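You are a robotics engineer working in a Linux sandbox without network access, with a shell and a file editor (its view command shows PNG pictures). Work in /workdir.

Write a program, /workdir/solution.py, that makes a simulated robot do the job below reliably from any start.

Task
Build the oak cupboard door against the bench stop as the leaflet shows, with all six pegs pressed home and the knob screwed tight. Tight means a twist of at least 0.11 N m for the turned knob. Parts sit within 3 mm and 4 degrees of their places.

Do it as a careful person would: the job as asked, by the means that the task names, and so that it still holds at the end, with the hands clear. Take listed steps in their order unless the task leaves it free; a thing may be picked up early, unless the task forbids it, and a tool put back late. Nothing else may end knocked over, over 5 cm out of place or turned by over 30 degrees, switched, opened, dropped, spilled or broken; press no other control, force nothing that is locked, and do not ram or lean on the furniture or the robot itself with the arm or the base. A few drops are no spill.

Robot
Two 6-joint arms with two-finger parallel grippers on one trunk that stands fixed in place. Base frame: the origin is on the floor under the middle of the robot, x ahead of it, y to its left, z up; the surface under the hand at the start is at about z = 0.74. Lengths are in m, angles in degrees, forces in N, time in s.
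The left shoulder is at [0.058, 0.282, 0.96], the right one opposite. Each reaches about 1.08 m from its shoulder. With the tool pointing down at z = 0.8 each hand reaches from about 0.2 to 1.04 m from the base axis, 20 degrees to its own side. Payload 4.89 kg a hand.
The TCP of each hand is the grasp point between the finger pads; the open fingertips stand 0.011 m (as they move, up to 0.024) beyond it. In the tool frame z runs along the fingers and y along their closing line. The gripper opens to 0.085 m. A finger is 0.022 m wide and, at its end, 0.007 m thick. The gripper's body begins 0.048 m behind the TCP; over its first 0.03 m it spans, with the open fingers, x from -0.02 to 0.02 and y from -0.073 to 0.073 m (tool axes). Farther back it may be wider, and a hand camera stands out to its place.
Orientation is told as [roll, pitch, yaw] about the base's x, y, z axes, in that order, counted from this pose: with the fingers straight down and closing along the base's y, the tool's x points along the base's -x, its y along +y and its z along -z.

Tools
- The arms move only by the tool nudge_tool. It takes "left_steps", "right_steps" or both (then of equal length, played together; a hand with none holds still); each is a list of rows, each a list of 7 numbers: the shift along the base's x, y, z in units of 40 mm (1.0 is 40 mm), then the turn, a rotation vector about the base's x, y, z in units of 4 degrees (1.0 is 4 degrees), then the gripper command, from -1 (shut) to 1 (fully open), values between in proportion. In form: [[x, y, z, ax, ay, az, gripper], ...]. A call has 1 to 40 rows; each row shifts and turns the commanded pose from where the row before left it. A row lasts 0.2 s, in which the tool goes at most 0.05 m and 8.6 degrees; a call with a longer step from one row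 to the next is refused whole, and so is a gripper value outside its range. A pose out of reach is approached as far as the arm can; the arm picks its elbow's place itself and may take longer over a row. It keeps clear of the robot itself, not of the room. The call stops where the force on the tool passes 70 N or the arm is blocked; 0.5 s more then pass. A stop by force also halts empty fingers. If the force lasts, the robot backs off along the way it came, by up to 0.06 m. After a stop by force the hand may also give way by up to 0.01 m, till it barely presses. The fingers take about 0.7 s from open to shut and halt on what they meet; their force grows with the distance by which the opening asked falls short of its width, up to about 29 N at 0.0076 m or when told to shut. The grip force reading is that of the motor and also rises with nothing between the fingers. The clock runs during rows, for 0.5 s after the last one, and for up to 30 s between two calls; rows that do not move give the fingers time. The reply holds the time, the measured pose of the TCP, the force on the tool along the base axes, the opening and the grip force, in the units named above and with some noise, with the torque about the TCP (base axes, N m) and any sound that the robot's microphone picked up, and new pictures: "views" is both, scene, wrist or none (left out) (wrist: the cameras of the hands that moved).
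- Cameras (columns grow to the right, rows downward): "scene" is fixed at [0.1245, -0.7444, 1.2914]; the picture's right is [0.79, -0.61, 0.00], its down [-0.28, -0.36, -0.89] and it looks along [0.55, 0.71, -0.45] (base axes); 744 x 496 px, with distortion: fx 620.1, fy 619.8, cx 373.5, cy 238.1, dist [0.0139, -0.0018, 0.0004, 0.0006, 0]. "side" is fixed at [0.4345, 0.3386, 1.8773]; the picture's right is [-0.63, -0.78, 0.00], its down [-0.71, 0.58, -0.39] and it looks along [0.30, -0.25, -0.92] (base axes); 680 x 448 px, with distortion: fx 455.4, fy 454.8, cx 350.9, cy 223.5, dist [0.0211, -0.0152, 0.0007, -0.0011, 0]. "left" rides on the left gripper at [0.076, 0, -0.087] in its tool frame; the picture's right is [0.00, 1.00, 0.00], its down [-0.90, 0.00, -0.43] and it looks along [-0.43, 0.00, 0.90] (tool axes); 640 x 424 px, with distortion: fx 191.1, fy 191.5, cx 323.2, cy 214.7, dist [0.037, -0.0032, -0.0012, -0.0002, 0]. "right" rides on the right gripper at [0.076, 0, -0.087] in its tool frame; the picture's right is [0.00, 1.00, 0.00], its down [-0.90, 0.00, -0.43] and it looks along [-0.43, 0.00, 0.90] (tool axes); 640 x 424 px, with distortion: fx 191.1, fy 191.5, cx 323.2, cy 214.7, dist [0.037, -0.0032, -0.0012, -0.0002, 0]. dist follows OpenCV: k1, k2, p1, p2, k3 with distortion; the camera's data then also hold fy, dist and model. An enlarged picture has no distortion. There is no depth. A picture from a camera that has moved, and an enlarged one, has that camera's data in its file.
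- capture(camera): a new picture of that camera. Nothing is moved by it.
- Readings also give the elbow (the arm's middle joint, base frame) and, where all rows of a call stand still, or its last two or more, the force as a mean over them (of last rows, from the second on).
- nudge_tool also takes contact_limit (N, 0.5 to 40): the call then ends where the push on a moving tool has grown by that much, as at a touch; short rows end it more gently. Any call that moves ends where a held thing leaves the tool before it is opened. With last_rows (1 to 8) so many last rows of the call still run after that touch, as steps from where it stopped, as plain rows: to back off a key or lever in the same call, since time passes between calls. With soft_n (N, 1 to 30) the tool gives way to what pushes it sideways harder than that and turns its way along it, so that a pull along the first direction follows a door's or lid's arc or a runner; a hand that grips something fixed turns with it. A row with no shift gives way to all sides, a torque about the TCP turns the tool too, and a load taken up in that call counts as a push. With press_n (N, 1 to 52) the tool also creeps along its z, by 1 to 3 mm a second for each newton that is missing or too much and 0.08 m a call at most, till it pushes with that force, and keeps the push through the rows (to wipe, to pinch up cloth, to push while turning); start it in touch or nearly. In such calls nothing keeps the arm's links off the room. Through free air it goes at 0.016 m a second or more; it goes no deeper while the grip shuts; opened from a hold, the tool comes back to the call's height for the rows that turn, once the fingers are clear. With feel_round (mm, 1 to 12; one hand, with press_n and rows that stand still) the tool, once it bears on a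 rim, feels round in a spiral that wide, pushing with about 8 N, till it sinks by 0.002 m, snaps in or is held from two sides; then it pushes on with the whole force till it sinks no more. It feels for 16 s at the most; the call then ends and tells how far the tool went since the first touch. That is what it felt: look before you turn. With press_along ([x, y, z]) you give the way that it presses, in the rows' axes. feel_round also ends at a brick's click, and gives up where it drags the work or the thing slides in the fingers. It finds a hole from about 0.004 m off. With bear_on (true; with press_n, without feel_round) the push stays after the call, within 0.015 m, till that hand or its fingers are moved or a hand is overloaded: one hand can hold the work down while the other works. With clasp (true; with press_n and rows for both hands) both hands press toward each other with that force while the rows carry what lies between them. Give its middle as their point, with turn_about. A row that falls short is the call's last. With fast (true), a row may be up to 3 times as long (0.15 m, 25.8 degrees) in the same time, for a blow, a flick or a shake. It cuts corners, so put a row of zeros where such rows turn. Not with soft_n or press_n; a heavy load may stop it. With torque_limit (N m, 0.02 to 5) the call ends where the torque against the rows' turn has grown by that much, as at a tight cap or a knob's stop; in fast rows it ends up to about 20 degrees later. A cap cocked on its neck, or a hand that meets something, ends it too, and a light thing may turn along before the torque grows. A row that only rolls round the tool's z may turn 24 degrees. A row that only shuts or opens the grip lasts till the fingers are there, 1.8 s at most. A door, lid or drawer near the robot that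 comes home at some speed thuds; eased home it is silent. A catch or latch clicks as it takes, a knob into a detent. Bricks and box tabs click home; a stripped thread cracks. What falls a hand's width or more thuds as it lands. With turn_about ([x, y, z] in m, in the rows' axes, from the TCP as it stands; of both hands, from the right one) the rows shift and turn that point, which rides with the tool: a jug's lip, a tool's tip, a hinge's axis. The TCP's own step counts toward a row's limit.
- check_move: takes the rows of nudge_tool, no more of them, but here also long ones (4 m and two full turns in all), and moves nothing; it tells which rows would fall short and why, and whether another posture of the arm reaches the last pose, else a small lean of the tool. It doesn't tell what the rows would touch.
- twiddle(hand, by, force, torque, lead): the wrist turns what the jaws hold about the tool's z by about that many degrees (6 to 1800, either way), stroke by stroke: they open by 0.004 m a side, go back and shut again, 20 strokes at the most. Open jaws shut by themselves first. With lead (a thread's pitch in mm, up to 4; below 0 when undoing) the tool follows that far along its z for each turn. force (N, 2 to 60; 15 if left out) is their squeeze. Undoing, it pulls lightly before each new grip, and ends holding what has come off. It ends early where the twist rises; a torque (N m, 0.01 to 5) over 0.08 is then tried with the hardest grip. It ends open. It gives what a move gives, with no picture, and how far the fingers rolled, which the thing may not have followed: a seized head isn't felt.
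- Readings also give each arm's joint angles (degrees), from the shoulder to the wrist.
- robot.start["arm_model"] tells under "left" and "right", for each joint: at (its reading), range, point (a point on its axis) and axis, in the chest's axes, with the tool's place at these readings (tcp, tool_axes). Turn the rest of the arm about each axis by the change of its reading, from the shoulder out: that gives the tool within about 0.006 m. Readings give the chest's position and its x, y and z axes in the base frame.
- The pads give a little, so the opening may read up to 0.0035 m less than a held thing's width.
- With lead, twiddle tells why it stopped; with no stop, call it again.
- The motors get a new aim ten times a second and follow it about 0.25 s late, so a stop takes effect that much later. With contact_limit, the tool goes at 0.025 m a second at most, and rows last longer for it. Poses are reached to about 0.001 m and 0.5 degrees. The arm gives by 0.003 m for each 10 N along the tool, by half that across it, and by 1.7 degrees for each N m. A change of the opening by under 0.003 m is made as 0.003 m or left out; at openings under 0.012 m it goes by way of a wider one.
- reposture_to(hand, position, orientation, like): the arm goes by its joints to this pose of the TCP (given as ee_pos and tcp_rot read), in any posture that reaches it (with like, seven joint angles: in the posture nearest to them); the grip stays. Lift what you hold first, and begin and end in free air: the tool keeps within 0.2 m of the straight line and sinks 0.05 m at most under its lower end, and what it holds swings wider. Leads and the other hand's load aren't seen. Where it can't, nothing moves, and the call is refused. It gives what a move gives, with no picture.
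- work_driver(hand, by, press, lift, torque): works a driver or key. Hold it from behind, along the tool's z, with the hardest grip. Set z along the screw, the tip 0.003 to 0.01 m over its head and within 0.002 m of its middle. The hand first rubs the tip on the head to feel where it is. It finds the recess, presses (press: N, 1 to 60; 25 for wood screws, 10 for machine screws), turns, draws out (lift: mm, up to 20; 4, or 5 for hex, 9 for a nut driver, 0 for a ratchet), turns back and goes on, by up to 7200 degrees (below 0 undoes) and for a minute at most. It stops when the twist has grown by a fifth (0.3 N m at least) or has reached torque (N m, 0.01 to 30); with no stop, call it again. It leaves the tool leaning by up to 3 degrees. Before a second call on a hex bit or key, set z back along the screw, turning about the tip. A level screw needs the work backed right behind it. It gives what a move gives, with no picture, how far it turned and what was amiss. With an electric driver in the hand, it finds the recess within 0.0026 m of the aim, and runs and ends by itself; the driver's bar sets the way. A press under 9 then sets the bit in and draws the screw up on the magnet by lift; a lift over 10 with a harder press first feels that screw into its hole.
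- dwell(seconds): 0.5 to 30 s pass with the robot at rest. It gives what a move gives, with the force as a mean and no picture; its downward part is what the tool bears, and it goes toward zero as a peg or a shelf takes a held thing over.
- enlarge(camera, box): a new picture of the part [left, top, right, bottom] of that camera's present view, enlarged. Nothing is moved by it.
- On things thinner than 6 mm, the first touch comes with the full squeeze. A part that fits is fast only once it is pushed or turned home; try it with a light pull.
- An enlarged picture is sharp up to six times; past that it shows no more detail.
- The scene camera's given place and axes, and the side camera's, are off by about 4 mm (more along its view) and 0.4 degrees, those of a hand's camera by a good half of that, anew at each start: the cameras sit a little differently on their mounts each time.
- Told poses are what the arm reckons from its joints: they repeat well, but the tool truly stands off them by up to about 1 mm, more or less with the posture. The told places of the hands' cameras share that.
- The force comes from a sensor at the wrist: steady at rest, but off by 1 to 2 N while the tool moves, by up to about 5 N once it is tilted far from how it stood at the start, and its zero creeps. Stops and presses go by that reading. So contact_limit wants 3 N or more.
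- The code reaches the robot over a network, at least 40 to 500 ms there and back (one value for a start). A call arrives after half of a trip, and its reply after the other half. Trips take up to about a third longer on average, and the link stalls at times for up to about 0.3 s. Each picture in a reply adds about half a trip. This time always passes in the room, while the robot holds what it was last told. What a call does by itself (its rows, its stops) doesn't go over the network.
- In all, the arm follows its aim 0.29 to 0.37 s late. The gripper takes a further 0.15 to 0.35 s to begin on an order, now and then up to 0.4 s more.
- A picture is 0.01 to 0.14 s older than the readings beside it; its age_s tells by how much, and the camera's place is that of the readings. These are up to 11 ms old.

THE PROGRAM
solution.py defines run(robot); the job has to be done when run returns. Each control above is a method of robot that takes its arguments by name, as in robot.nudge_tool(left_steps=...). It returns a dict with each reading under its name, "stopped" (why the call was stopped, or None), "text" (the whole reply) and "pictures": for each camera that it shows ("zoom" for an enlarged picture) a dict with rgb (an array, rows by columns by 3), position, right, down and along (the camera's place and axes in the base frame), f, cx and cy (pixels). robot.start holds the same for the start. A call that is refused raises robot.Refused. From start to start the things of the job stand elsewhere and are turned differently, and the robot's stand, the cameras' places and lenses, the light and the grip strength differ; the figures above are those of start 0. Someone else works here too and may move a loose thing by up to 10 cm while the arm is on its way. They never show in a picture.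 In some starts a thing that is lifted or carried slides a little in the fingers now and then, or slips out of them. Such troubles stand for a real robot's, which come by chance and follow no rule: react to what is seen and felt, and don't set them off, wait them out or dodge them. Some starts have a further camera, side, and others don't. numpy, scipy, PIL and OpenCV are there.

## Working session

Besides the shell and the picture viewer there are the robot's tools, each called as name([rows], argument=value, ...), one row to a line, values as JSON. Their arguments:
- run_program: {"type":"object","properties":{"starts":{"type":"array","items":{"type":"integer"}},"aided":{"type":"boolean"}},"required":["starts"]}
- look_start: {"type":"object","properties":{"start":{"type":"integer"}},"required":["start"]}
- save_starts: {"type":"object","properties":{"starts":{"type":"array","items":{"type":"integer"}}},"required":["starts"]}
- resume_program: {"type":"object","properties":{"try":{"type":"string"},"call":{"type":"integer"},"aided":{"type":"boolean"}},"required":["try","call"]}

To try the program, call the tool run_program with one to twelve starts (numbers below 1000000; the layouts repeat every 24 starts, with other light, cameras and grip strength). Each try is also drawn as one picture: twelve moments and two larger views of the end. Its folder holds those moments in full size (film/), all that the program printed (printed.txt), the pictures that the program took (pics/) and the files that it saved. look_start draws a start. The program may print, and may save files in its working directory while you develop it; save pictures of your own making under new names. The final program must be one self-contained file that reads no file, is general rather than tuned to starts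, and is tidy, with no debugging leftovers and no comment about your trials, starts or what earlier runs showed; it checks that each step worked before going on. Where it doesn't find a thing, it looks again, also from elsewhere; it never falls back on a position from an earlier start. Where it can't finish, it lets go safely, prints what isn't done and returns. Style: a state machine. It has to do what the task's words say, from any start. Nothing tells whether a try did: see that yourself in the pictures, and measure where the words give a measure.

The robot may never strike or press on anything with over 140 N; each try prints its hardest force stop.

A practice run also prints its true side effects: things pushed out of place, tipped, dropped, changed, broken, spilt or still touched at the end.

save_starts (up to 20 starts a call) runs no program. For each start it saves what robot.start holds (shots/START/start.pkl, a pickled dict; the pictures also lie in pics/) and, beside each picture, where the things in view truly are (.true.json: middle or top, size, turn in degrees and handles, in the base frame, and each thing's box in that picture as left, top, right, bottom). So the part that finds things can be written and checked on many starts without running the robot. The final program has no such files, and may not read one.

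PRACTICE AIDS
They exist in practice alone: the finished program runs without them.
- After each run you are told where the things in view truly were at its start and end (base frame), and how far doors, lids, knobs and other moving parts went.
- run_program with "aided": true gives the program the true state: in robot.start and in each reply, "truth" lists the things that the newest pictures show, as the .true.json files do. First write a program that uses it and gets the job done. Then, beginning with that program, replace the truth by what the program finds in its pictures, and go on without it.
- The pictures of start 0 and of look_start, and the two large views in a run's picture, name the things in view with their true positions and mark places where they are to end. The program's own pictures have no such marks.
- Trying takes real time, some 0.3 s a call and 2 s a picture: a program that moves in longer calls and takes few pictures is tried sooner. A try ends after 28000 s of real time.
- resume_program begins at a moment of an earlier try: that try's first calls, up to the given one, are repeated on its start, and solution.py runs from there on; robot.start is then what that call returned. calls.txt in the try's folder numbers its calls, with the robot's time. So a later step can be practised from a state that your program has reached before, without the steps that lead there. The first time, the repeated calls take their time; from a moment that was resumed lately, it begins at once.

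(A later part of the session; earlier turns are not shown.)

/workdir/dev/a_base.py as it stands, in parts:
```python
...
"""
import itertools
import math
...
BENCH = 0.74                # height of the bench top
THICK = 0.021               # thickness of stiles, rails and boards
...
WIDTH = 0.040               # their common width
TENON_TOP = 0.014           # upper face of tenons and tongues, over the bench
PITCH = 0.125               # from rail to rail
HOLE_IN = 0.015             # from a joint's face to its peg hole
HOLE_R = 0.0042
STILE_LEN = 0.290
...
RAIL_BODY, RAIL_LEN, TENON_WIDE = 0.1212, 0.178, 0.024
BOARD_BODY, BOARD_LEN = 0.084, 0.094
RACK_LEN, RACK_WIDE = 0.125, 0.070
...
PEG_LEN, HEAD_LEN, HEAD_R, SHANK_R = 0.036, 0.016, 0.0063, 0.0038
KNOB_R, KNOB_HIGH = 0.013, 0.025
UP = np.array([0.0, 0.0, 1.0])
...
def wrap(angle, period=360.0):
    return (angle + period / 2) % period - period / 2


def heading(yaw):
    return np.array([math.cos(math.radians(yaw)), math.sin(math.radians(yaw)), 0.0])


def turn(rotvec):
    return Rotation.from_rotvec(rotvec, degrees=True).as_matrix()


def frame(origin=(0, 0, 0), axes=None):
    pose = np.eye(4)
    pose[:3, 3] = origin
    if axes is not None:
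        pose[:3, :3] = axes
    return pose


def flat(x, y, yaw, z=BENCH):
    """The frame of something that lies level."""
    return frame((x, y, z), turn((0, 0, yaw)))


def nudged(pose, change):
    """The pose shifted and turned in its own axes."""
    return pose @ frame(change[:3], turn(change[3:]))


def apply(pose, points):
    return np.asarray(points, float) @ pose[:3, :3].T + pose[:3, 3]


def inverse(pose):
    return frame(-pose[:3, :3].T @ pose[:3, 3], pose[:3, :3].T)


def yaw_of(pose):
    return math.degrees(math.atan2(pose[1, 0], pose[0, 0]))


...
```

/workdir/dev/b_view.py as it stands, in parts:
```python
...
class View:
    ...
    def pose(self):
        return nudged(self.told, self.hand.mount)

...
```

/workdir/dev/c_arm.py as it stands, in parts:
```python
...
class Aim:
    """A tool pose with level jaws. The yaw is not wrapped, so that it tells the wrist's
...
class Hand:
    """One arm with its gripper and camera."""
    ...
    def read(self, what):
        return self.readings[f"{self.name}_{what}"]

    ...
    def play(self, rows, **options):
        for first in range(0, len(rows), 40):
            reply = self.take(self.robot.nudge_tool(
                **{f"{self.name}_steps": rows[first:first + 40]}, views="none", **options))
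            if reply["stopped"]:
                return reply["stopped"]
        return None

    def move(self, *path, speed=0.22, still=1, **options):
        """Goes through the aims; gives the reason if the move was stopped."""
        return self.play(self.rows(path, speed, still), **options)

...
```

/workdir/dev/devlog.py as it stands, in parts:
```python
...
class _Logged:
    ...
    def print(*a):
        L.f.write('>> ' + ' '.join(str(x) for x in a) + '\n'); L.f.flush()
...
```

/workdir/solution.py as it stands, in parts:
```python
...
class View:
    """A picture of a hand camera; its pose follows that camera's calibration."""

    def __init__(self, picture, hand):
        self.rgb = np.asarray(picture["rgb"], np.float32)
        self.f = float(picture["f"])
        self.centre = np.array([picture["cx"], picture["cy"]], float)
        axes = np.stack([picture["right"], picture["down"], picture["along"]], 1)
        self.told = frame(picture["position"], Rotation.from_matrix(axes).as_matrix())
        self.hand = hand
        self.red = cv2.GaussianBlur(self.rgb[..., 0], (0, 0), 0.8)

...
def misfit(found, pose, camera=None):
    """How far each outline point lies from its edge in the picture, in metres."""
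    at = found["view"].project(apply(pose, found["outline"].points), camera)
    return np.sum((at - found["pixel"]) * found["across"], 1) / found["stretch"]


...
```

```bash
cd /workdir/dev; grep -m1 STOP ../runs/006_start0/trace.txt | cut -c150-; cat > t4.py <<'EOF'
import pickle,numpy as np
from scipy.spatial.transform import Rotation as Ro
L=pickle.load(open('../runs/006_start0/log.pkl','rb'))
d=pickle.load(open('../shots/0/start.pkl','rb'))
np.set_printoptions(suppress=True,linewidth=200)
h='left'
c=np.array(d[h+'_ee_pos']);R=Ro.from_euler('xyz',d[h+'_tcp_rot'],degrees=True)
for n,name,kw,r in L:
    if h+'_steps' not in kw: continue
    for row in kw[h+'_steps']:
        c=c+np.array(row[:3])*0.04;R=Ro.from_rotvec(np.array(row[3:6])*4,degrees=True)*R
    a=np.array(r[h+'_ee_pos']);Ra=Ro.from_euler('xyz',r[h+'_tcp_rot'],degrees=True)
    if r['stopped']: c=a.copy();R=Ra
    if n<30 or n>39: print(n,np.round((a-c)*1000,1),np.round((Ra*R.inv()).as_rotvec(degrees=True),2),r[h+'_joint angles'],'STOP' if r['stopped'] else '')
for n,name,kw,r in L:
    if r['stopped'] and 'right_steps' in kw: print(r['right_ee_pos'],r['right_finger_gap'],r['right_wrist_force'])
EOF
python3 t4.py
```

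```text
 gap 0.0 gf 22.2 t=52.9 STOP stopped in row 1 (left hand): the force on the tool changed by as much as was asked; the commanded pose now lies on the row's line, as far along as the tool got || stopped in row 1 (left hand): the force on the tool changed by as much as was asked; the commanded pose now lies on the row's line, as far along as the tool got (1.0s)
2 [-0.5  0.2 -0.1] [0.  0.  0.1] [13.8, 52.1, 0.0, 59.6, 111.7, 90.0, 13.9] 
4 [-0.5  0.8 -0.3] [0.  0.  0.2] [14.1, 43.6, 0.0, 54.0, 97.6, 90.0, 14.2] 
6 [-1.1  0.3 -0.4] [-0.05  0.31  0.1 ] [16.2, 49.5, 0.0, 64.4, 113.7, 89.9, 96.1] 
8 [-0.5 -0.3 -0.4] [0.18 0.13 0.1 ] [19.6, 53.0, 0.0, 57.7, 110.3, 89.9, -60.4] 
10 [-1.2 -0.7 -0.3] [-0.2  0.1  0.1] [8.6, 52.4, 0.0, 62.3, 114.8, 89.9, 8.6] 
12 [-2.  -1.1 -0.4] [-0.12  0.2   0.18] [23.8, 64.7, 0.0, 38.7, 112.4, 94.1, 23.6] 
14 [-1.1 -0.6 -0.4] [-0.26  0.2   0.08] [21.7, 42.8, 0.0, 90.0, 161.0, 100.5, 18.9] 
16 [-1.4 -0.4 -0.5] [-0.27  0.17  0.1 ] [16.1, 44.7, 0.0, 57.9, 102.3, 89.9, 96.1] 
18 [-1.3 -0.8 -1. ] [0.28 0.13 0.4 ] [19.6, 48.5, 0.0, 51.2, 99.5, 89.9, -60.1] 
20 [-1.3 -1.2 -0.2] [-0.08  0.4  -0.  ] [7.6, 38.2, 0.0, 91.7, 129.8, 89.9, 7.2] 
21 [-1.4 -1.4 -0.3] [-0.08  0.4   0.1 ] [7.6, 38.2, 0.0, 91.7, 129.8, 90.0, 7.3] 
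22 [-2.1 -1.5 -0.5] [0.32 0.2  0.3 ] [7.7, 40.7, 0.0, 92.6, 133.4, 90.4, 7.9] 
23 [0. 0. 0.] [0. 0. 0.] [7.5, 41.6, 0.0, 92.5, 134.0, 90.0, 7.6] STOP
24 [-0.1  0.   0. ] [0. 0. 0.] [7.5, 41.5, 0.0, 92.5, 134.0, 90.0, 7.6] 
25 [ 0.3 -0.8  0.2] [-0.  -0.1 -0.4] [7.6, 40.5, 0.0, 92.3, 132.8, 90.0, 7.2] 
26 [ 0.3 -0.8  0.2] [-0.  -0.1 -0.3] [7.6, 40.5, 0.0, 92.3, 132.8, 90.0, 7.2] 
27 [-0.3 -0.8 -0.4] [-0.1 -0.1 -0.1] [7.5, 40.7, 0.0, 92.6, 133.3, 90.0, 7.7] 
28 [0. 0. 0.] [0. 0. 0.] [7.6, 41.5, 0.0, 92.6, 134.1, 90.0, 7.7] STOP
29 [0. 0. 0.] [0. 0. 0.] [7.6, 41.4, 0.0, 92.7, 134.2, 90.0, 7.7] 
40 [-0.3 -0.2 -0.1] [ 0.  -0.1  0.2] [7.6, 40.4, 0.0, 92.5, 133.0, 90.0, 7.8] 
41 [-0.4 -0.2 -0.2] [ 0.  -0.1  0.2] [7.6, 40.4, 0.0, 92.5, 133.0, 90.0, 7.7] 
42 [-0.4 -0.2 -0.2] [ 0.  -0.1  0.2] [7.6, 40.4, 0.0, 92.5, 133.0, 90.0, 7.7] 
43 [-0.4 -0.2 -0.2] [ 0.  -0.1  0.2] [7.6, 40.4, 0.0, 92.5, 133.0, 90.0, 7.7] 
44 [-0.4 -0.5 -0.2] [ 0.  -0.1  0.2] [7.6, 40.4, 0.0, 92.5, 133.0, 90.0, 7.7] 
45 [-0.4 -0.8 -0.2] [ 0.  -0.1  0.2] [7.6, 40.4, 0.0, 92.5, 133.0, 90.0, 7.7] 
46 [ 0.2 -0.4 -0.5] [ 0.  -0.1  0.2] [7.5, 40.5, 0.0, 92.4, 133.0, 90.0, 7.7] 
47 [ 0.2 -0.1 -0.5] [ 0.  -0.1  0.2] [7.5, 40.5, 0.0, 92.4, 133.0, 90.0, 7.7] 
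48 [-0.4 -1.  -0.2] [ 0.  -0.1  0.2] [7.6, 40.4, 0.0, 92.5, 133.0, 90.0, 7.8] 
49 [-0.7 -0.2  0. ] [ 0.  -0.1  0.2] [7.5, 40.4, 0.0, 92.6, 133.1, 90.0, 7.6] 
50 [-0.3 -0.9 -0.2] [ 0.  -0.1  0.2] [7.6, 40.4, 0.0, 92.5, 133.0, 90.0, 7.8] 
51 [-0.3 -0.8 -0.2] [ 0.  -0.1  0. ] [7.6, 40.4, 0.0, 92.5, 133.0, 90.0, 7.7] 
52 [-0.3 -0.9 -0.2] [ 0.  -0.1  0.3] [7.6, 40.4, 0.0, 92.5, 133.0, 90.0, 8.2] 
53 [-0.3 -0.9 -0.1] [ 0.  -0.1  0. ] [7.6, 40.4, 0.0, 92.5, 133.0, 90.0, 7.8] 
54 [-0.3 -0.9 -0.1] [ 0.  -0.1  0.2] [7.6, 40.4, 0.0, 92.5, 133.0, 90.0, 7.7] 
55 [-0.2 -0.8 -0.5] [-0.1  0.3  0.4] [7.5, 30.8, 0.0, 87.0, 117.4, 89.8, 7.6] 
56 [-0.1 -0.4 -0.5] [-0.2  0.  -0. ] [-19.4, 0.9, 0.0, 110.6, 111.7, 89.8, -19.9] 
[0.78, -0.2504, 0.7636] 0.0 [1.0, 0.5, 1.1]
[0.7792, -0.2496, 0.764] 0.0129 [0.0, 0.5, 1.5]
[0.7797, -0.2496, 0.7624] 0.04 [-0.2, 0.5, 1.8]
[0.7802, -0.2492, 0.7507] 0.0851 [0.5, 1.1, 1.4]
```

```bash
cd /workdir/dev; cat > e4.py <<'EOF'
def run(robot):
    rd=dict(robot.start); h=Hand(robot,rd,'left')
    h.move(Aim((0.75,0.1,0.85)),still=3)
    p0=h.pose[:3,3].copy(); r0=np.array(h.read('tcp_rot'))
    def seq(name,k,steps,n=1):
        out=[];c=0
        for s in steps:
            row=[0.]*6+[1]; row[k]=(s/40 if k<3 else s/4)/n; c+=s
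            h.play([row]*n+[[0.]*6+[1]])
            d=(h.pose[:3,3]-p0)*1000; r=np.array(h.read('tcp_rot'))-r0
            v=np.concatenate([d,r]); v[k]-=c
            out.append(f'{c:.1f}:'+','.join(f'{x:.1f}' for x in (v[:3] if k<3 else v[3:])))
        print(name,' | '.join(out))
    seq('y',1,[0.25]*12+[-0.25]*12)
    seq('x',0,[0.25]*12+[-0.25]*12)
    seq('yaw',5,[0.1]*12+[-0.1]*12)
    seq('Y',1,[5,5,-5,-5,5,-5,30,-30,-30,30,3,3,3,-9])
    seq('Yslow',1,[5,5,-5,-5,5,-5],10)
    seq('X',0,[5,5,-5,-5,5,-5,30,-30,-30,30])
    seq('YAW',5,[3,3,-3,-3,7,-7,-7,7])
EOF
cat a_base.py b_view.py c_arm.py e4.py devlog.py > ../solution.py
```

```text
(no output)
```

run_program(starts=[0])

```text
start 0: the program ran to its end; ended at 184 s after 111 calls; force stops 0; side effects: none; picture: runs/007_start0/film.png
truly, at the start (base frame, m): closing stile middle [0.544, 0.102, 0.755], turned 91.0 degrees; end rail middle [0.676, 0.403, 0.75], turned -6.0 degrees; middle rail middle [0.686, 0.007, 0.75], turned -59.0 degrees; end rail middle [0.897, 0.421, 0.75], turned 10.0 degrees; tongued board middle [0.57, -0.21, 0.75], turned 174.0 degrees; tongued board middle [0.566, -0.334, 0.75], turned -141.0 degrees; tongued board middle [0.658, -0.135, 0.75], turned 87.0 degrees; tongued board middle [0.685, -0.285, 0.75], turned -110.0 degrees; tongued board middle [0.73, -0.157, 0.75], turned -87.0 degrees; tongued board middle [0.883, -0.37, 0.75], turned -29.0 degrees; joint peg middle [0.745, 0.424, 0.747], turned 65.0 degrees; joint peg middle [0.853, 0.239, 0.747], turned -71.0 degrees; joint peg middle [0.779, 0.295, 0.762], turned -90.0 degrees; joint peg middle [0.821, 0.385, 0.762], turned -90.0 degrees; joint peg middle [0.821, 0.34, 0.762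], turned -90.0 degrees; joint peg middle [0.915, 0.289, 0.747], turned 35.0 degrees
truly, at the end (base frame, m): closing stile middle [0.544, 0.102, 0.755], turned 91.0 degrees; end rail middle [0.676, 0.403, 0.75], turned -6.0 degrees; middle rail middle [0.686, 0.007, 0.75], turned -59.0 degrees; end rail middle [0.897, 0.421, 0.75], turned 10.0 degrees; tongued board middle [0.57, -0.21, 0.75], turned 174.0 degrees; tongued board middle [0.566, -0.334, 0.75], turned -141.0 degrees; tongued board middle [0.658, -0.135, 0.75], turned 87.0 degrees; tongued board middle [0.685, -0.285, 0.75], turned -110.0 degrees; tongued board middle [0.73, -0.157, 0.75], turned -87.0 degrees; tongued board middle [0.883, -0.37, 0.75], turned -29.0 degrees; joint peg middle [0.745, 0.424, 0.747], turned 65.0 degrees; joint peg middle [0.853, 0.239, 0.747], turned -71.0 degrees; joint peg middle [0.779, 0.295, 0.762], turned -90.0 degrees; joint peg middle [0.821, 0.385, 0.762], turned -90.0 degrees; joint peg middle [0.821, 0.34, 0.762], turned -90.0 degrees; joint peg middle [0.915, 0.289, 0.747], turned 35.0 degrees
```

```bash
cd /workdir; grep '>>' runs/007_start0/trace.txt
```

```text
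>> y 0.2:0.4,0.6,0.0 | 0.5:0.3,0.4,0.0 | 0.8:0.3,0.1,0.0 | 1.0:0.3,-0.1,0.0 | 1.2:0.3,-0.4,0.0 | 1.5:0.3,-0.6,0.0 | 1.8:0.2,0.1,-0.3 | 2.0:0.2,-0.1,-0.3 | 2.2:0.2,-0.4,-0.3 | 2.5:0.2,-0.6,-0.3 | 2.8:0.2,-0.9,-0.3 | 3.0:0.0,0.1,0.0 | 2.8:0.0,0.3,0.0 | 2.5:0.0,0.5,0.0 | 2.2:0.0,0.8,0.0 | 2.0:0.4,0.0,-0.2 | 1.8:0.4,0.3,-0.1 | 1.5:0.4,0.5,-0.1 | 1.2:0.4,0.8,-0.1 | 1.0:0.4,1.0,-0.1 | 0.8:-0.3,0.3,-0.3 | 0.5:-0.3,0.5,-0.3 | 0.2:0.6,0.4,-0.1 | 0.0:0.6,0.6,-0.1
>> x 0.2:0.4,0.6,-0.1 | 0.5:0.1,0.6,-0.1 | 0.8:-0.1,0.6,-0.1 | 1.0:-0.4,0.6,-0.1 | 1.2:-0.6,0.6,-0.1 | 1.5:-0.3,0.5,0.1 | 1.8:-0.5,0.5,0.1 | 2.0:-0.8,0.5,0.1 | 2.2:-1.0,0.5,0.1 | 2.5:-1.3,0.5,0.1 | 2.8:0.3,0.8,-0.1 | 3.0:0.0,0.8,-0.1 | 2.8:0.3,0.8,-0.1 | 2.5:0.5,0.8,-0.1 | 2.2:-0.6,0.5,-0.1 | 2.0:-0.3,0.6,-0.2 | 1.8:-0.0,0.6,-0.2 | 1.5:0.2,0.6,-0.2 | 1.2:0.5,0.6,-0.2 | 1.0:0.7,0.6,-0.2 | 0.8:-0.2,0.5,0.0 | 0.5:0.0,0.5,0.0 | 0.2:0.3,0.5,0.0 | 0.0:0.5,0.5,-0.1
>> yaw 0.1:0.0,0.0,-0.1 | 0.2:0.0,0.0,-0.2 | 0.3:0.0,0.0,-0.3 | 0.4:0.0,0.0,0.1 | 0.5:0.0,0.0,0.0 | 0.6:0.0,0.0,-0.1 | 0.7:0.0,0.0,-0.2 | 0.8:0.0,0.0,-0.3 | 0.9:0.0,0.0,0.1 | 1.0:0.0,0.0,0.0 | 1.1:0.0,0.0,-0.1 | 1.2:0.0,0.0,-0.2 | 1.1:0.0,0.0,-0.1 | 1.0:0.0,0.0,0.0 | 0.9:0.0,0.0,0.1 | 0.8:0.0,0.0,0.2 | 0.7:0.0,0.0,-0.2 | 0.6:0.0,0.0,-0.1 | 0.5:0.0,0.0,0.0 | 0.4:0.0,0.0,0.1 | 0.3:0.0,0.0,0.2 | 0.2:0.0,0.0,-0.2 | 0.1:0.0,0.0,-0.1 | 0.0:0.0,0.0,-0.0
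>> Y 5.0:0.7,0.6,-0.1 | 10.0:0.1,0.8,-0.5 | 5.0:0.1,0.5,-0.2 | 0.0:0.0,0.4,-0.2 | 5.0:0.3,1.0,-0.3 | 0.0:0.0,0.6,-0.2 | 30.0:0.2,0.7,0.0 | 0.0:-0.1,0.2,-0.3 | -30.0:0.5,0.5,-0.2 | 0.0:0.1,0.3,-0.4 | 3.0:0.3,0.5,-0.5 | 6.0:-0.1,0.3,-0.6 | 9.0:0.1,0.9,-0.5 | 0.0:-0.5,0.2,-0.1
>> Yslow 5.0:0.0,0.1,0.0 | 10.0:0.0,0.1,0.1 | 5.0:0.6,0.6,-0.7 | 0.0:0.3,0.4,-0.5 | 5.0:0.8,0.1,-0.3 | 0.0:0.3,0.3,-0.5
>> X 5.0:-0.2,0.4,-0.2 | 10.0:0.1,0.2,-0.2 | 5.0:-0.2,0.3,-0.2 | 0.0:-0.2,0.2,-0.1 | 5.0:-0.2,0.3,-0.1 | 0.0:0.1,0.3,0.0 | 30.0:-0.4,0.3,-0.6 | 0.0:-0.2,0.4,0.0 | -30.0:0.1,0.5,0.0 | 0.0:0.3,0.5,-0.3
>> YAW 3.0:0.0,0.0,-0.3 | 6.0:0.0,0.0,0.0 | 3.0:0.0,0.0,-0.1 | 0.0:0.0,0.0,-0.2 | 7.0:0.0,0.0,-0.3 | 0.0:0.0,0.0,-0.2 | -7.0:0.0,0.0,-0.1 | 0.0:0.0,0.0,-0.2
```

```bash
cd /workdir
cd dev; cat > t5.py <<'EOF'
import pickle,numpy as np,cv2,glob
rows=[]
for s,k in ((24,8),(25,4),(26,9),(27,6)):
    p=pickle.load(open(f'../runs/005_start{s}/sv{k:02d}.pkl','rb'))
    im=cv2.GaussianBlur(p['rgb'].astype(np.float32),(0,0),1.0)+4
    l=np.log(im); g=(im[...,1]>im[...,0]*1.08)&(im[...,1]>im[...,2]*0.93)&(im[...,1]>25)
    l=l-np.median(l[g],0)
    mag=l[...,0]+l[...,2]-2*l[...,1]; rb=l[...,0]-l[...,2]
    f=lambda a:np.repeat(np.clip(a,0,255).astype(np.uint8)[...,None],3,2)
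    rows.append(np.hstack([p['rgb'],f(50+mag*500),f(50+rb*250)])[:330])
im=np.vstack(rows);cv2.imwrite('/tmp/a.jpg',cv2.resize(im,None,fx=.8,fy=.8,interpolation=cv2.INTER_AREA)[...,::-1])
EOF
python3 t5.py
```

```text
(no output)
```

View /tmp/a.jpg

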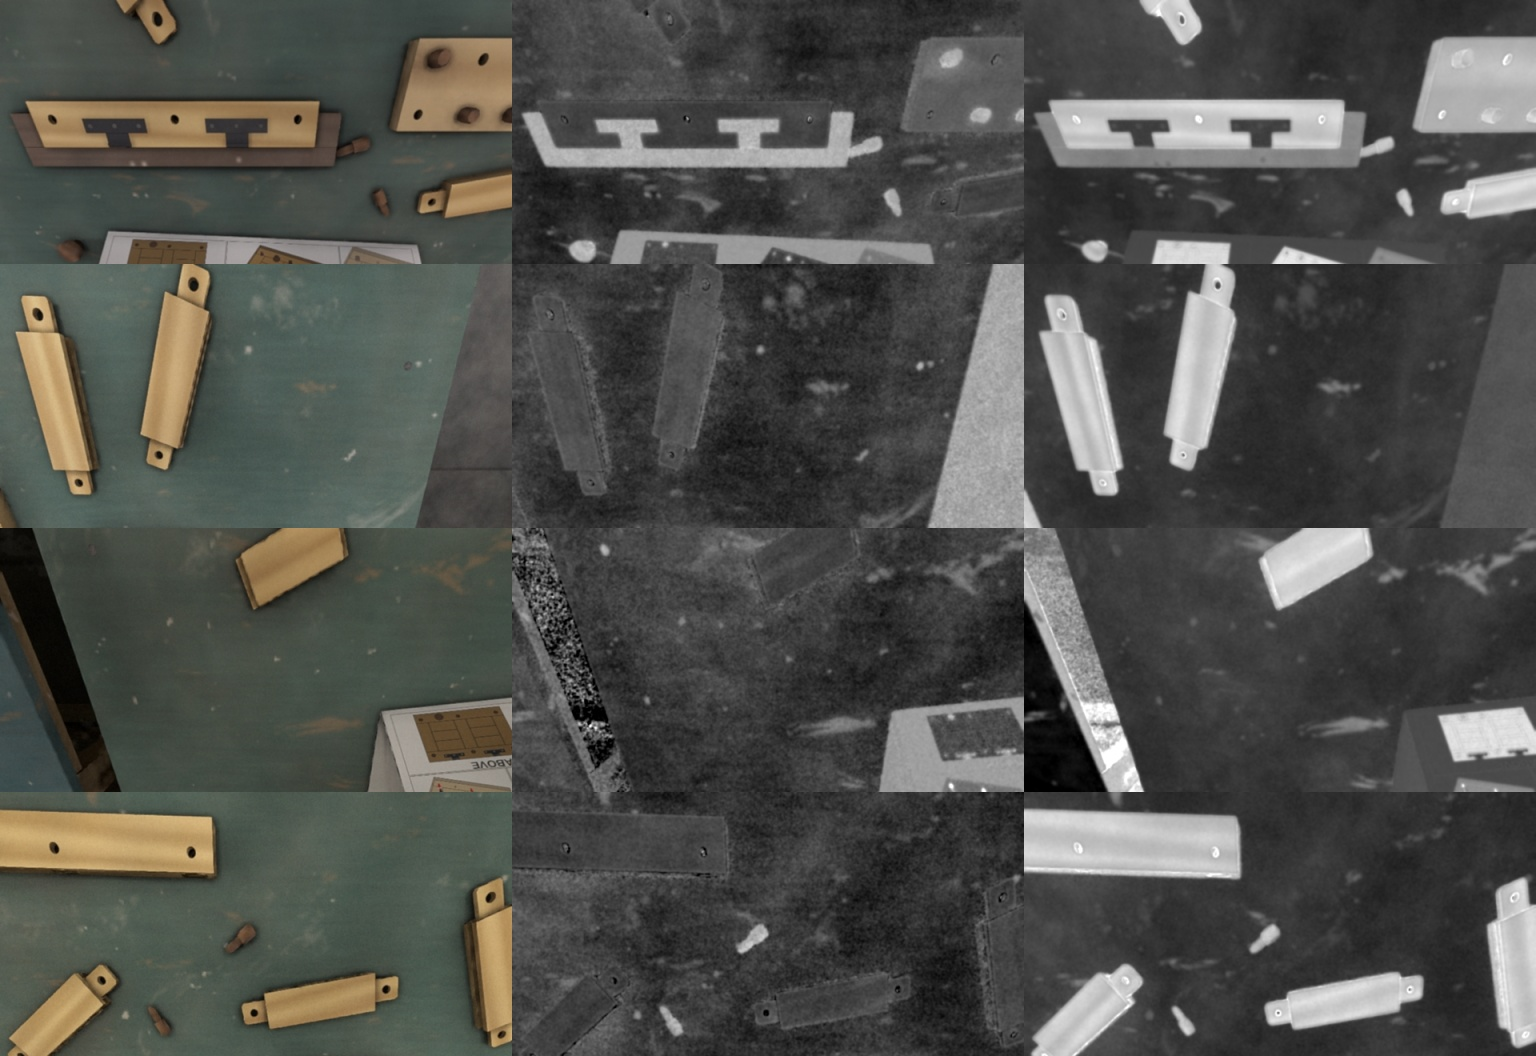

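```bash
cd /workdir/dev; python3 - <<'EOF'
import re
a=open('a_base.py').read()
a=a.replace('''def turn(rotvec):
    return Rotation.from_rotvec(rotvec, degrees=True).as_matrix()
''','''def turn(rotvec):
    return cv2.Rodrigues(np.radians(np.array(rotvec, float)))[0]


def turn_between(start, end):
    return Rotation.from_matrix(end[:3, :3] @ start[:3, :3].T).as_rotvec(degrees=True)


def unit(vectors):
    return vectors / (np.linalg.norm(vectors, axis=-1, keepdims=True) + 1e-12)
''')
open('a_base.py','w').write(a)
EOF
cat > b_view.py <<'EOF'
# ------------------------------------------------------------------ pictures
FULL_GAP = 0.085
FINGER_WIDE, FINGER_THICK = 0.022, 0.007


def finger_tip(gap):
    """How far the fingertips stand beyond the TCP at this opening."""
    return math.sqrt(0.058 ** 2 - (gap / 2 - 0.006) ** 2) - 0.0341


class View:
    """A picture of a hand camera; its pose follows that camera's calibration."""

    def __init__(self, picture, hand):
        self.rgb = np.asarray(picture["rgb"], np.uint8)
        self.f = float(picture["f"])
        self.centre = np.array([picture["cx"], picture["cy"]], float)
        axes = np.stack([picture["right"], picture["down"], picture["along"]], 1)
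        self.told = frame(picture["position"], Rotation.from_matrix(axes).as_matrix())
        self.hand, self.told_tool, self.gap = hand, hand.told_pose, hand.gap

    @property
    def pose(self):
        return frame(self.hand.offset) @ nudged(self.told, self.hand.mount)

    @property
    def tool(self):
        return frame(self.hand.offset) @ self.told_tool

    @property
    def eye(self):
        return self.pose[:3, 3]

    @functools.cached_property
    def red(self):
        return cv2.GaussianBlur(self.rgb[..., 0].astype(np.float32), (0, 0), 0.8)

    @functools.cached_property
    def tint(self):
        """Two measures of colour that shading leaves alone: how purple and how warm."""
        r, g, b = cv2.split(np.log(cv2.GaussianBlur(self.rgb.astype(np.float32), (0, 0), 1.0) + 4))
        return np.dstack([r + b - 2 * g, r - b])

    @functools.cached_property
    def walnut(self):
        """About 100 on the dark wood of pegs and knob, and 0 on bench and oak."""
        purple, warm = cv2.split(self.tint - self.hand.bench_tint)
        return 100 * np.clip(np.minimum(purple / 0.29, (warm - 0.1) / 0.46), -0.2, 1.1)

    def materials(self):
        """Layers that tell bench, oak, its lit upper faces, walnut and white paper."""
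        purple, warm = cv2.split(self.tint - self.hand.bench_tint)
        bench = (np.abs(purple) < 0.11) & (np.abs(warm) < 0.2) & (self.red > 20)
        oak = (warm > 0.43) & (purple < 0.16) & (self.red > 15)
        light = self.red / np.median(self.red[bench] if bench.any() else self.red)
        paper = (purple > 0.11) & (np.abs(warm) < 0.25) & (light > 1.45)
        walnut = (self.walnut > 68) & (light < 1.9) & (self.red > 25)
        return np.dstack([bench, oak, oak & (light > 1.45), walnut, paper]).astype(np.float32)

    def project(self, points, pose=None):
        local = apply(inverse(self.pose if pose is None else pose), points)
        return self.f * local[..., :2] / np.maximum(local[..., 2:], 1e-3) + self.centre

    def inside(self, pixels, margin=2):
        rows, columns = self.rgb.shape[:2]
        return ((pixels[..., 0] > margin) & (pixels[..., 0] < columns - 1 - margin)
                & (pixels[..., 1] > margin) & (pixels[..., 1] < rows - 1 - margin))

    def behind_gripper(self, points):
        to_tool = inverse(self.tool)
        local, eye = apply(to_tool, points), apply(to_tool, self.eye)
        hidden = np.zeros(local.shape[:-1], bool)
        for x in (0.0125, 0.0, -0.0125):
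            share = (eye[0] - x) / np.maximum(eye[0] - local[..., 0], 1e-6)
            out = np.abs(eye[1] + share * (local[..., 1] - eye[1])) - self.gap / 2
            up = finger_tip(self.gap) - (eye[2] + share * (local[..., 2] - eye[2]))
            finger = (up > -0.002) & (out > -0.002) & (out < 0.010 + 1.5 * np.maximum(up - 0.012, 0))
            hidden |= (share < 1) & (finger | (up > 0.035))
        return hidden


def sample(image, pixels):
    pixels = pixels.astype(np.float32)
    return cv2.remap(image, pixels[..., 0], pixels[..., 1], cv2.INTER_LINEAR,
                     borderMode=cv2.BORDER_REPLICATE)


class Outline:
    """Named points on a part's edges, with each edge's direction and its way to the dark side."""

    def __init__(self, points, tangents, normals, names):
        self.points = np.array(points, float)
        self.tangents = np.broadcast_to(tangents, self.points.shape)
        self.normals = np.broadcast_to(normals, self.points.shape)
        self.names = np.broadcast_to(names, len(self.points))

    def arrays(self):
        return self.points, self.tangents, self.normals, self.names

    def __add__(self, other):
        return Outline(*map(np.concatenate, zip(self.arrays(), other.arrays())))

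    def where(self, keep):
        return Outline(*(a[keep] for a in self.arrays()))


def edge(name, start, end, z, step=0.0015):
    """A straight level edge; the bright face lies to its left."""
    start, end = np.array([*start, z]), np.array([*end, z])
    count = max(4, int(np.linalg.norm(end - start) / step))
    tangent = unit(end - start)
    return Outline(np.linspace(start, end, count + 2)[1:-1], tangent, np.cross(tangent, UP), name)


def ring(name, u, v, z, radius, sign):
    ways = np.array([heading(a) for a in range(0, 360, 15)])
    return Outline(np.array([u, v, z]) + radius * ways, np.cross(UP, ways), sign * ways, name)


def long_sides(length, width=WIDTH, z=THICK, step=0.003):
    u, v = length / 2, width / 2
    return edge("right", (-u, -v), (u, -v), z, step) + edge("left", (u, v), (-u, v), z, step)


def ends(length, width=WIDTH, z=THICK):
    u, v = length / 2, width / 2
    return edge("front", (u, -v), (u, v), z) + edge("back", (-u, v), (-u, -v), z)


class Oak:
    """The shape of an oak part: its x runs along it, from its middle on the bench."""
    layer = "red"

    def __init__(self, body, length, width, outline, holes=(), hole_top=THICK):
        self.body, self.length, self.width, self.edges = body, length, width, outline
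        for u, v in holes:
            self.edges += ring("hole", u, v, hole_top, HOLE_R, -1)

    def outline(self, eye):
        """The edges that the part's own body does not hide from the eye."""
        points = self.edges.points
        rise = (THICK - points[:, 2]) / (eye[2] - points[:, 2])
        crossing = points + rise[:, None] * (eye - points)
        return self.edges.where((points[:, 2] > THICK - 0.002)
                                | (np.abs(crossing[:, 0]) > self.body / 2 + 0.001))


class Peg:
    """The shape of a peg: its x runs from the middle of its head to its tip."""
    layer = "walnut"
    PROFILE = {"head": ((-0.006, HEAD_R), (0.0075, HEAD_R)),
               "shank": ((0.0095, SHANK_R), (0.0215, SHANK_R)),
               "taper": ((0.023, 0.0036), (0.0272, 0.0023))}

    def outline(self, eye):
        axis = np.array([1.0, 0, 0])
        side = unit(np.cross(axis, eye))
        facing = np.cross(side, axis)
        parts = []
        for (name, ((a, ra), (b, rb))), sign in itertools.product(self.PROFILE.items(), (-1, 1)):
            start, end = a * axis + sign * ra * side, b * axis + sign * rb * side
            parts.append(Outline(np.linspace(start, end, round((b - a) / 0.0008)),
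                                 unit(end - start), sign * side, name))
        for name, at, radius, sign in (("top", -HEAD_LEN / 2, 0.0045, -1),
                                       ("tip", PEG_LEN - HEAD_LEN / 2, 0.002, 1)):
            angles = np.radians(np.linspace(-40, 40, 9))[:, None]
            rim = -sign * np.sign(eye[0] - at) * facing * np.cos(angles) + side * np.sin(angles)
            parts.append(Outline(at * axis + radius * rim, side, sign * axis, name))
        return sum(parts[1:], parts[0])


class Knob:
    """The shape of the upright knob, from its middle on the bench."""
    layer = "walnut"

    @staticmethod
    def outline(eye):
        rim = ring("rim", 0, 0, 0, KNOB_R, 1)
        towards = rim.normals @ unit(eye * (1, 1, 0))
        rim.points[:, 2] = np.where(towards > 0, KNOB_HIGH - 0.010, KNOB_HIGH - 0.003)
        return rim.where(towards < 0.75)


STILE_HOLES = [(k * PITCH, HOLE_IN - WIDTH / 2) for k in (-1, 0, 1)]
SHAPES = {
    # A stile's mortises open to its right side.
    "stile": Oak(STILE_LEN, STILE_LEN, WIDTH,
                 long_sides(STILE_LEN, step=0.005) + ends(STILE_LEN), STILE_HOLES),
    "rail": Oak(RAIL_BODY, RAIL_LEN, WIDTH,
                long_sides(RAIL_BODY) + ends(RAIL_LEN, TENON_WIDE - 0.005, TENON_TOP),
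                [(k * (RAIL_BODY / 2 + HOLE_IN), 0) for k in (-1, 1)], TENON_TOP),
    "board": Oak(BOARD_BODY, BOARD_LEN, WIDTH,
                 long_sides(BOARD_BODY - 0.004, WIDTH - 0.001, THICK - 0.0005, 0.002)
                 + ends(BOARD_LEN, WIDTH - 0.006, TENON_TOP)),
    "rack": Oak(RACK_LEN, RACK_LEN, RACK_WIDE,
                long_sides(RACK_LEN, RACK_WIDE) + ends(RACK_LEN, RACK_WIDE)),
    "peg": Peg(),
    "knob": Knob(),
}


class Edges:
    """For each point of a shape's outline, the nearby pixel where the picture drops most."""

    def __init__(self, view, shape, pose, reach):
        outline = shape.outline(apply(inverse(pose), view.eye))
        points = apply(pose, outline.points)
        at = view.project(points)
        shown = view.inside(at, 4) & ~view.behind_gripper(points)
        self.view, self.outline = view, outline.where(shown)
        points, at = points[shown], at[shown]
        tangent = unit(view.project(points + 1e-4 * self.outline.tangents @ pose[:3, :3].T) - at)
        outward = (view.project(points + 1e-4 * self.outline.normals @ pose[:3, :3].T) - at) / 1e-4
        across = tangent[:, ::-1] * (1, -1)
        stretch = np.sum(outward * across, 1)
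        self.across, self.stretch = across * np.sign(stretch)[:, None], np.abs(stretch) + 1e-6
        self.pixel, self.good = at, np.zeros(len(at), bool)
        if len(at):
            self.search(getattr(view, shape.layer), tangent, np.clip(reach * self.stretch, 2.5, 80))

    def search(self, image, tangent, span):
        steps = np.arange(-2 * math.ceil(span.max()) - 4, 2 * math.ceil(span.max()) + 5) / 2
        line = self.pixel[:, None] + steps[None, :, None] * self.across[:, None]
        profile = sum(sample(image, line + k * tangent[:, None]) for k in (-1, 0, 1)) / 3
        drop = -ndimage.gaussian_filter1d(profile, 1.5, axis=1, order=1)
        near = np.abs(steps)[None] / span[:, None]
        score = drop * np.where(near <= 1, 1 - 0.35 * near ** 2, 0) * self.view.inside(line)
        best, index = np.clip(score.argmax(1), 1, len(steps) - 2), np.arange(len(span))
        before, peak, after = (drop[index, best + k] for k in (-1, 0, 1))
        fraction = 0.5 * (before - after) / np.minimum(before - 2 * peak + after, -1e-6)
        inner = profile[index, np.maximum(best - 6, 0)]
        self.good = (peak >= np.maximum(before, after)) & (peak > 0.8 + 0.012 * inner)
        self.pixel = self.pixel + (steps[best] + 0.5 * np.clip(fraction, -1, 1))[:, None] * self.across

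    def misfit(self, pose):
        """How far each outline point lies from its edge in the picture, in metres."""
        at = self.view.project(apply(pose, self.outline.points))
        return np.sum((at - self.pixel) * self.across, 1) / self.stretch


def robust_solve(residuals, spread, scale, start):
    """Least squares that ignores outliers; an unknown with a spread of 0 stays as it is."""
    spread, x = np.asarray(spread, float), np.array(start, float)
    free = np.flatnonzero(spread)
    for _ in range(5):
        r = residuals(x)
        jacobian = np.stack([(residuals(x + 1e-3 * spread * np.eye(len(x))[k]) - r) / 1e-3
                             for k in free], 1)
        weight = 1 / (1 + (r / scale) ** 2) ** 2 / scale ** 2
        normal = jacobian.T @ (jacobian * weight[:, None]) + np.eye(len(free))
        slope = jacobian.T @ (r * weight) + x[free] / spread[free]
        x[free] -= np.linalg.solve(normal, slope) * spread[free]
    return x


LEVEL = (0.01, 0.01, 0, 0, 0, 10)


class Fit:
    """A shape moved onto the edges in the pictures, and how much of it matches there."""

    def __init__(self, views, shape, pose, reach=0.005, spread=LEVEL):
        change = np.zeros(6)
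        for limit in (reach, reach, max(reach / 2, 0.0015), 0.0015, 0.001):
            found = [Edges(view, shape, nudged(pose, change), limit) for view in views]
            if sum(f.good.sum() for f in found) < 10:
                break
            change = robust_solve(
                lambda x: np.concatenate([f.misfit(nudged(pose, x))[f.good] for f in found]),
                spread, limit / 2, change)
        self.pose = nudged(pose, change)
        self.names = np.concatenate([f.outline.names for f in found])
        self.hit = np.concatenate([
            f.good & (np.abs(f.misfit(self.pose)) < np.maximum(6e-4, 1 / f.stretch)) for f in found])

    def share(self, *names):
        chosen = np.isin(self.names, names) if names else np.ones(len(self.names), bool)
        return float(self.hit[chosen].mean()) if chosen.sum() >= 4 else 0.0


EOF
sed -i 's/^import itertools/import functools\nimport itertools/' a_base.py
cat > c_arm.py <<'EOF'
# ------------------------------------------------------------------ the arms
FINGERS_DOWN = np.diag([-1.0, 1.0, -1.0])
CAMERA_ON_TOOL = frame((0.076, 0, -0.087), Rotation.from_matrix(
    [[0, -0.9026, -0.4305], [1, 0, 0], [0, -0.4305, 0.9026]]).as_matrix())
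LENS_F, LENS_CENTRE, PICTURE = 191.1, np.array([323.2, 214.7]), np.array([640, 424])


class Trouble(Exception):
    """A step did not go as it should; the state machine decides what follows."""


class Aim:
    """A tool pose. The yaw is not wrapped, so that it tells the wrist's way round. A tilt
    points the fingers away from the camera's side, a lean along their closing line."""

    def __init__(self, point, yaw=0.0, tilt=0.0, lean=0.0):
        self.point = np.array(point, float)
        self.yaw, self.tilt, self.lean = float(yaw), float(tilt), float(lean)

    @property
    def angles(self):
        return np.array([self.yaw, self.tilt, self.lean])

    @functools.cached_property
    def axes(self):
        return (turn((0, 0, self.yaw)) @ turn((0, -self.tilt, 0))
                @ turn((self.lean, 0, 0)) @ FINGERS_DOWN)

    @property
    def pose(self):
        return frame(self.point, self.axes)

    def moved(self, shift):
        return Aim(self.point + shift, *self.angles)

    def raised(self, height):
        return self.moved(height * UP)

    def at_height(self, z):
        return self.raised(z - self.point[2])

    def towards(self, other, share):
        return Aim(self.point + share * (other.point - self.point),
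                   *(self.angles + share * (other.angles - self.angles)))

    @staticmethod
    def of(pose, near_yaw):
        axes = pose[:3, :3] @ FINGERS_DOWN
        yaw = math.degrees(math.atan2(axes[1, 0], axes[0, 0]))
        return Aim(pose[:3, 3], near_yaw + wrap(yaw - near_yaw), math.degrees(math.asin(axes[2, 0])),
                   math.degrees(math.atan2(axes[2, 1], axes[2, 2])))

    @staticmethod
    def placing(local, point, *angles):
        """The aim that brings a point of the tool frame to a point of the room."""
        return Aim(np.asarray(point) - Aim((0, 0, 0), *angles).axes @ local, *angles)

    @staticmethod
    def camera_at(point, *angles):
        return Aim.placing(CAMERA_ON_TOOL[:3, 3], point, *angles)


class Hand:
    """One arm with its gripper and camera."""

    def __init__(self, robot, readings, name):
        self.robot, self.readings, self.name = robot, readings, name
        self.side = 1 if name == "left" else -1
        self.base = np.array(readings["chest position"]) + (0.06, 0.42 * self.side, 0)
        self.mount = np.zeros(6)            # how the camera sits off its told place
        self.offset = np.zeros(3)           # how the tool stands off its told place
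        self.bench_tint = np.zeros(2, np.float32)
        self.opening = self.gap
        self.commanded = self.told_pose

    def read(self, what):
        return self.readings[f"{self.name}_{what}"]

    @property
    def told_pose(self):
        axes = Rotation.from_euler("xyz", self.read("tcp_rot"), degrees=True).as_matrix()
        return frame(self.read("ee_pos"), axes @ FINGERS_DOWN)

    @property
    def pose(self):
        return frame(self.offset) @ self.told_pose

    @property
    def aim(self):
        joints = self.read("joint angles")
        return Aim.of(self.pose, self.side * (joints[6] - joints[0]))

    @property
    def gap(self):
        return self.read("finger_gap")

    @property
    def force(self):
        return np.array(self.read("wrist_force"))

    def wrist(self, aim):
        """The arm's swing, its first wrist joint's place and the way from there to the next."""
        centre = aim.point - 0.242 * aim.axes[:, 2] - self.base
        swing = math.degrees(math.atan2(centre[1], centre[0])
                             + self.side * math.asin(0.134 / max(math.hypot(*centre[:2]), 0.2)))
        (x, y, z), (lx, ly, _) = aim.axes[:, 2], heading(swing + 90)
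        return swing, centre, np.array([-z * ly, z * lx, x * ly - y * lx])

    def slack(self, aim):
        """How much room the arm has left at this aim, in metres; below 0 it cannot get there."""
        swing, centre, link = self.wrist(aim)
        size = math.sqrt(link @ link)
        if size < 0.4:
            return -1.0
        link = link / size
        roll = math.degrees(math.atan2(-aim.axes[:, 1] @ link, -aim.axes[:, 0] @ link))
        roll = aim.yaw - swing + wrap(roll - aim.yaw + swing)
        joint = centre - 0.1 * link
        stretch = math.hypot(joint @ heading(swing), joint[2])
        return min(0.808 - stretch, stretch - 0.24, (167 - abs(roll)) * 0.002)

    def reaches(self, *aims):
        return all(self.slack(aim) >= 0 for aim in aims)

    def rows(self, path, speed, still, count=None):
        """Rows from the commanded pose through the aims, eased at both ends of each leg."""
        grip = 2 * self.opening / FULL_GAP - 1
        last = frame(self.offset) @ self.commanded
        aims, rows = [Aim.of(last, self.aim.yaw), *path], []
        for a, b in zip(aims, aims[1:]):
            cost = max(np.linalg.norm(b.point - a.point) / (0.2 * speed),
                       np.linalg.norm(b.angles - a.angles) / 7.5, 1e-6)
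            sizes = np.ones(count or math.ceil(cost + (cost > 2)))
            if len(sizes) > 3 and not count:
                sizes[[0, -1]] = 0.5
            for share in np.cumsum(sizes) / sizes.sum():
                pose = a.towards(b, share).pose
                rows.append([*((pose[:3, 3] - last[:3, 3]) / 0.04).tolist(),
                             *(turn_between(last, pose) / 4).tolist(), grip])
                last = pose
        return rows + [[0.0] * 6 + [grip]] * still

    def note(self, reply, rows=()):
        """Takes in a reply and keeps track of the commanded pose, which the robot does not tell."""
        self.readings.update({k: v for k, v in reply.items() if k != "pictures"})
        now, sent = self.told_pose, self.commanded
        for row in rows:
            sent = frame(sent[:3, 3] + 0.04 * np.array(row[:3]), turn(4 * np.array(row[3:6])) @ sent[:3, :3])
        shift, spin = now[:3, 3] - sent[:3, 3], turn_between(sent, now)
        if reply["stopped"] or not rows:
            trust = 1.0
        elif np.linalg.norm(self.force) > 6:
            trust = 0.0
        else:
            trust = 0.35 if np.linalg.norm(shift) < 0.002 and np.linalg.norm(spin) < 1 else 1.0
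        self.commanded = frame(sent[:3, 3] + trust * shift, turn(trust * spin) @ sent[:3, :3])
        return reply["stopped"]

    def play(self, rows, **options):
        for first in range(0, len(rows), 40):
            part = rows[first:first + 40]
            reply = self.robot.nudge_tool(**{f"{self.name}_steps": part}, views="none", **options)
            if self.note(reply, () if "press_n" in options else part):
                return reply["stopped"]
        return None

    def move(self, *path, speed=0.22, still=1, **options):
        """Goes through the aims; gives the reason if the move was stopped."""
        return self.play(self.rows(path, speed, still), **options)

    def set_gap(self, gap):
        self.opening = min(max(gap, 0.0), FULL_GAP)
        return self.play(self.rows([], 1, 1))

    def look(self, points, least_zoom=1.0):
        """An enlarged picture that just holds the points."""
        camera = nudged(self.pose @ CAMERA_ON_TOOL, self.mount)
        local = apply(inverse(camera), np.reshape(points, (-1, 3)))
        pixels = LENS_F * local[:, :2] / np.maximum(local[:, 2:], 0.01) + LENS_CENTRE
        pixels = np.clip(pixels, 0, PICTURE)
        low, high = pixels.min(0), pixels.max(0)
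        size = PICTURE * np.clip(((high - low) / PICTURE).max(), 1 / 6, 1 / least_zoom)
        corner = np.clip((low + high - size) / 2, 0, PICTURE - size)
        return self.enlarge([*corner, *(corner + size)])

    def enlarge(self, part):
        reply = self.robot.enlarge(camera=self.name, box=[int(round(v)) for v in part])
        return View(reply["pictures"]["zoom"], self)


EOF
cat > ecommon.py <<'EOF'
import pickle
def setup(robot):
    rd=dict(robot.start); L=Hand(robot,rd,'left'); R=Hand(robot,rd,'right')
    L.mount=np.array([2.08e-3,1.29e-3,-6.82e-3,0.072,-0.028,-0.096]); R.mount=np.array([2.95e-3,2.11e-3,1.98e-3,0.177,-0.183,-0.009])
    # stile frame: x=-Y, y=+X
    L.offset=np.array([-0.00114,-0.00192,0.0007]); R.offset=np.array([0.00014,-0.00107,0.0001])
    return L,R
DOOR=flat(0.809,0.049,0)
def draw(v,shape,pose,name):
    im=v.rgb.copy(); o=shape.outline(apply(inverse(pose),v.eye)); P=apply(pose,o.points); hid=v.behind_gripper(P)
    for p,hd in zip(v.project(P),hid):
        if abs(p).max()<5000: cv2.circle(im,(int(p[0]*16),int(p[1]*16)),16,(255,0,0) if hd else (0,255,0),-1,shift=4)
    cv2.imwrite(name+'.png',im[...,::-1])
def show(p): return f'{p[0,3]*1000:.1f} {p[1,3]*1000:.1f} {p[2,3]*1000:.1f} yaw {yaw_of(p):.2f} pitch {np.degrees(np.arcsin(p[2,0])):.1f}'
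def corners(pose,l,w): return apply(pose,[(u*l/2,v*w/2,THICK) for u in(-1,1) for v in(-1,1)])
N=[0]
def measure(h,kind,pose,reach=0.005,spread=LEVEL):
    s=SHAPES[kind]; v=h.look(corners(pose,s.length+0.02,s.width+0.02),1.3); f=Fit([v],s,pose,reach,spread); N[0]+=1
    draw(v,s,f.pose,f'm{N[0]:02d}'); print('fit',N[0],kind,show(inverse(DOOR)@f.pose),{str(n):round(f.share(n),2) for n in np.unique(f.names)}); return f.pose
GZ=BENCH+0.003+finger_tip(0.04)
def pick(h,kind,pose,yaw,off=0):
    h.opening=0.06
    h.move(h.aim.at_height(0.86),Aim((*pose[:2,3],0.84),yaw),still=2)
    pose=measure(h,kind,pose)
    a=Aim((*apply(pose,(off,0,0))[:2],GZ),yaw+wrap(yaw_of(pose)-yaw,180))
    h.move(a.raised(0.03)); h.move(a,contact_limit=5,still=0); h.set_gap(0)
    held=inverse(h.pose)@flat(*apply(a.pose,(0,0,0))[:2]-off*heading(yaw_of(pose))[:2],a.yaw+round(wrap(yaw_of(pose)-a.yaw)/180)*180)
    return held
def place_aim(h,held,target,near): return Aim.of(target@inverse(held),near)
def level(p): return flat(p[0,3],p[1,3],yaw_of(p))
EOF
cat > e5.py <<'EOF'
def run(robot):
    L,R=setup(robot)
    # gripper portraits
    R.move(Aim((0.62,-0.25,0.95),90,60))
    for k,(yaw,g) in enumerate(((0,0.0),(90,0.013),(90,0.055))):
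        L.opening=g; L.move(Aim((0.62,0.02,0.93),yaw),still=5)
        v=R.look([(0.62+u,0.02,0.93+w) for u in(-0.12,0.12) for w in(-0.04,0.17)]); pickle.dump((v.rgb,v.f,v.centre,v.pose,L.pose,L.gap),open(f'g{k}.pkl','wb'))
    R.move(Aim((0.55,-0.45,0.95)))
    h=L
    held=pick(h,'rail',flat(0.686,0.007,31),31)
    t=DOOR@flat(-RAIL_LEN/2-0.005,0,0,0); a=place_aim(h,held,t,0)
    h.move(h.aim.raised(0.035),a.raised(0.035),a.raised(0.008))
    p=measure(h,'rail',h.pose@held,0.004,(0.005,0.001,0.003,0.5,3,1))
    held=inverse(h.pose)@p
    h.move(a.raised(-0.003),contact_limit=5,still=0); h.move(still=2)
    p=measure(h,'rail',level(h.pose@held)); held=inverse(h.pose)@p
    a=place_aim(h,held,t,0); h.move(a.raised(0.0003))
    for k in range(8):
        h.move(a.moved((0.005*(k+1),0,0.0003)),speed=0.02,still=3)
        if h.force[0]<-25: break
    p=measure(h,'rail',level(h.pose@held))
    h.set_gap(0.06); h.move(h.aim.raised(0.06),still=2)
    p=measure(h,'rail',p)
EOF
cat a_base.py b_view.py c_arm.py ecommon.py e5.py devlog.py > ../solution.py
cat > tr.sh <<'EOF'
#!/bin/bash
# usage: tr.sh rundir [from] [to]
grep -v ' enlarge ' /workdir/runs/$1/trace.txt | sed -e 's/nudge_tool //; s/{} //; s/ || stopped in row.*(\([0-9.]*s\))/ (\1)/; s/STOP stopped in row \([0-9]*\) ([a-z]* hand): the force on the tool changed by as much as was asked; the commanded pose now lies on the row.s line, as far along as the tool got/TOUCH/; s/, /,/g; s/ T\[[^]]*\]//; s/ ([0-9.]*s)$//; s/.contact_limit.: /cl/' | awk -v a=${2:-0} -v b=${3:-99999} '/^#/{n=substr($1,2)+0} n>=a&&n<=b' | cut -c1-${W:-260}
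EOF
chmod +x tr.sh
```

```text
(no output)
```

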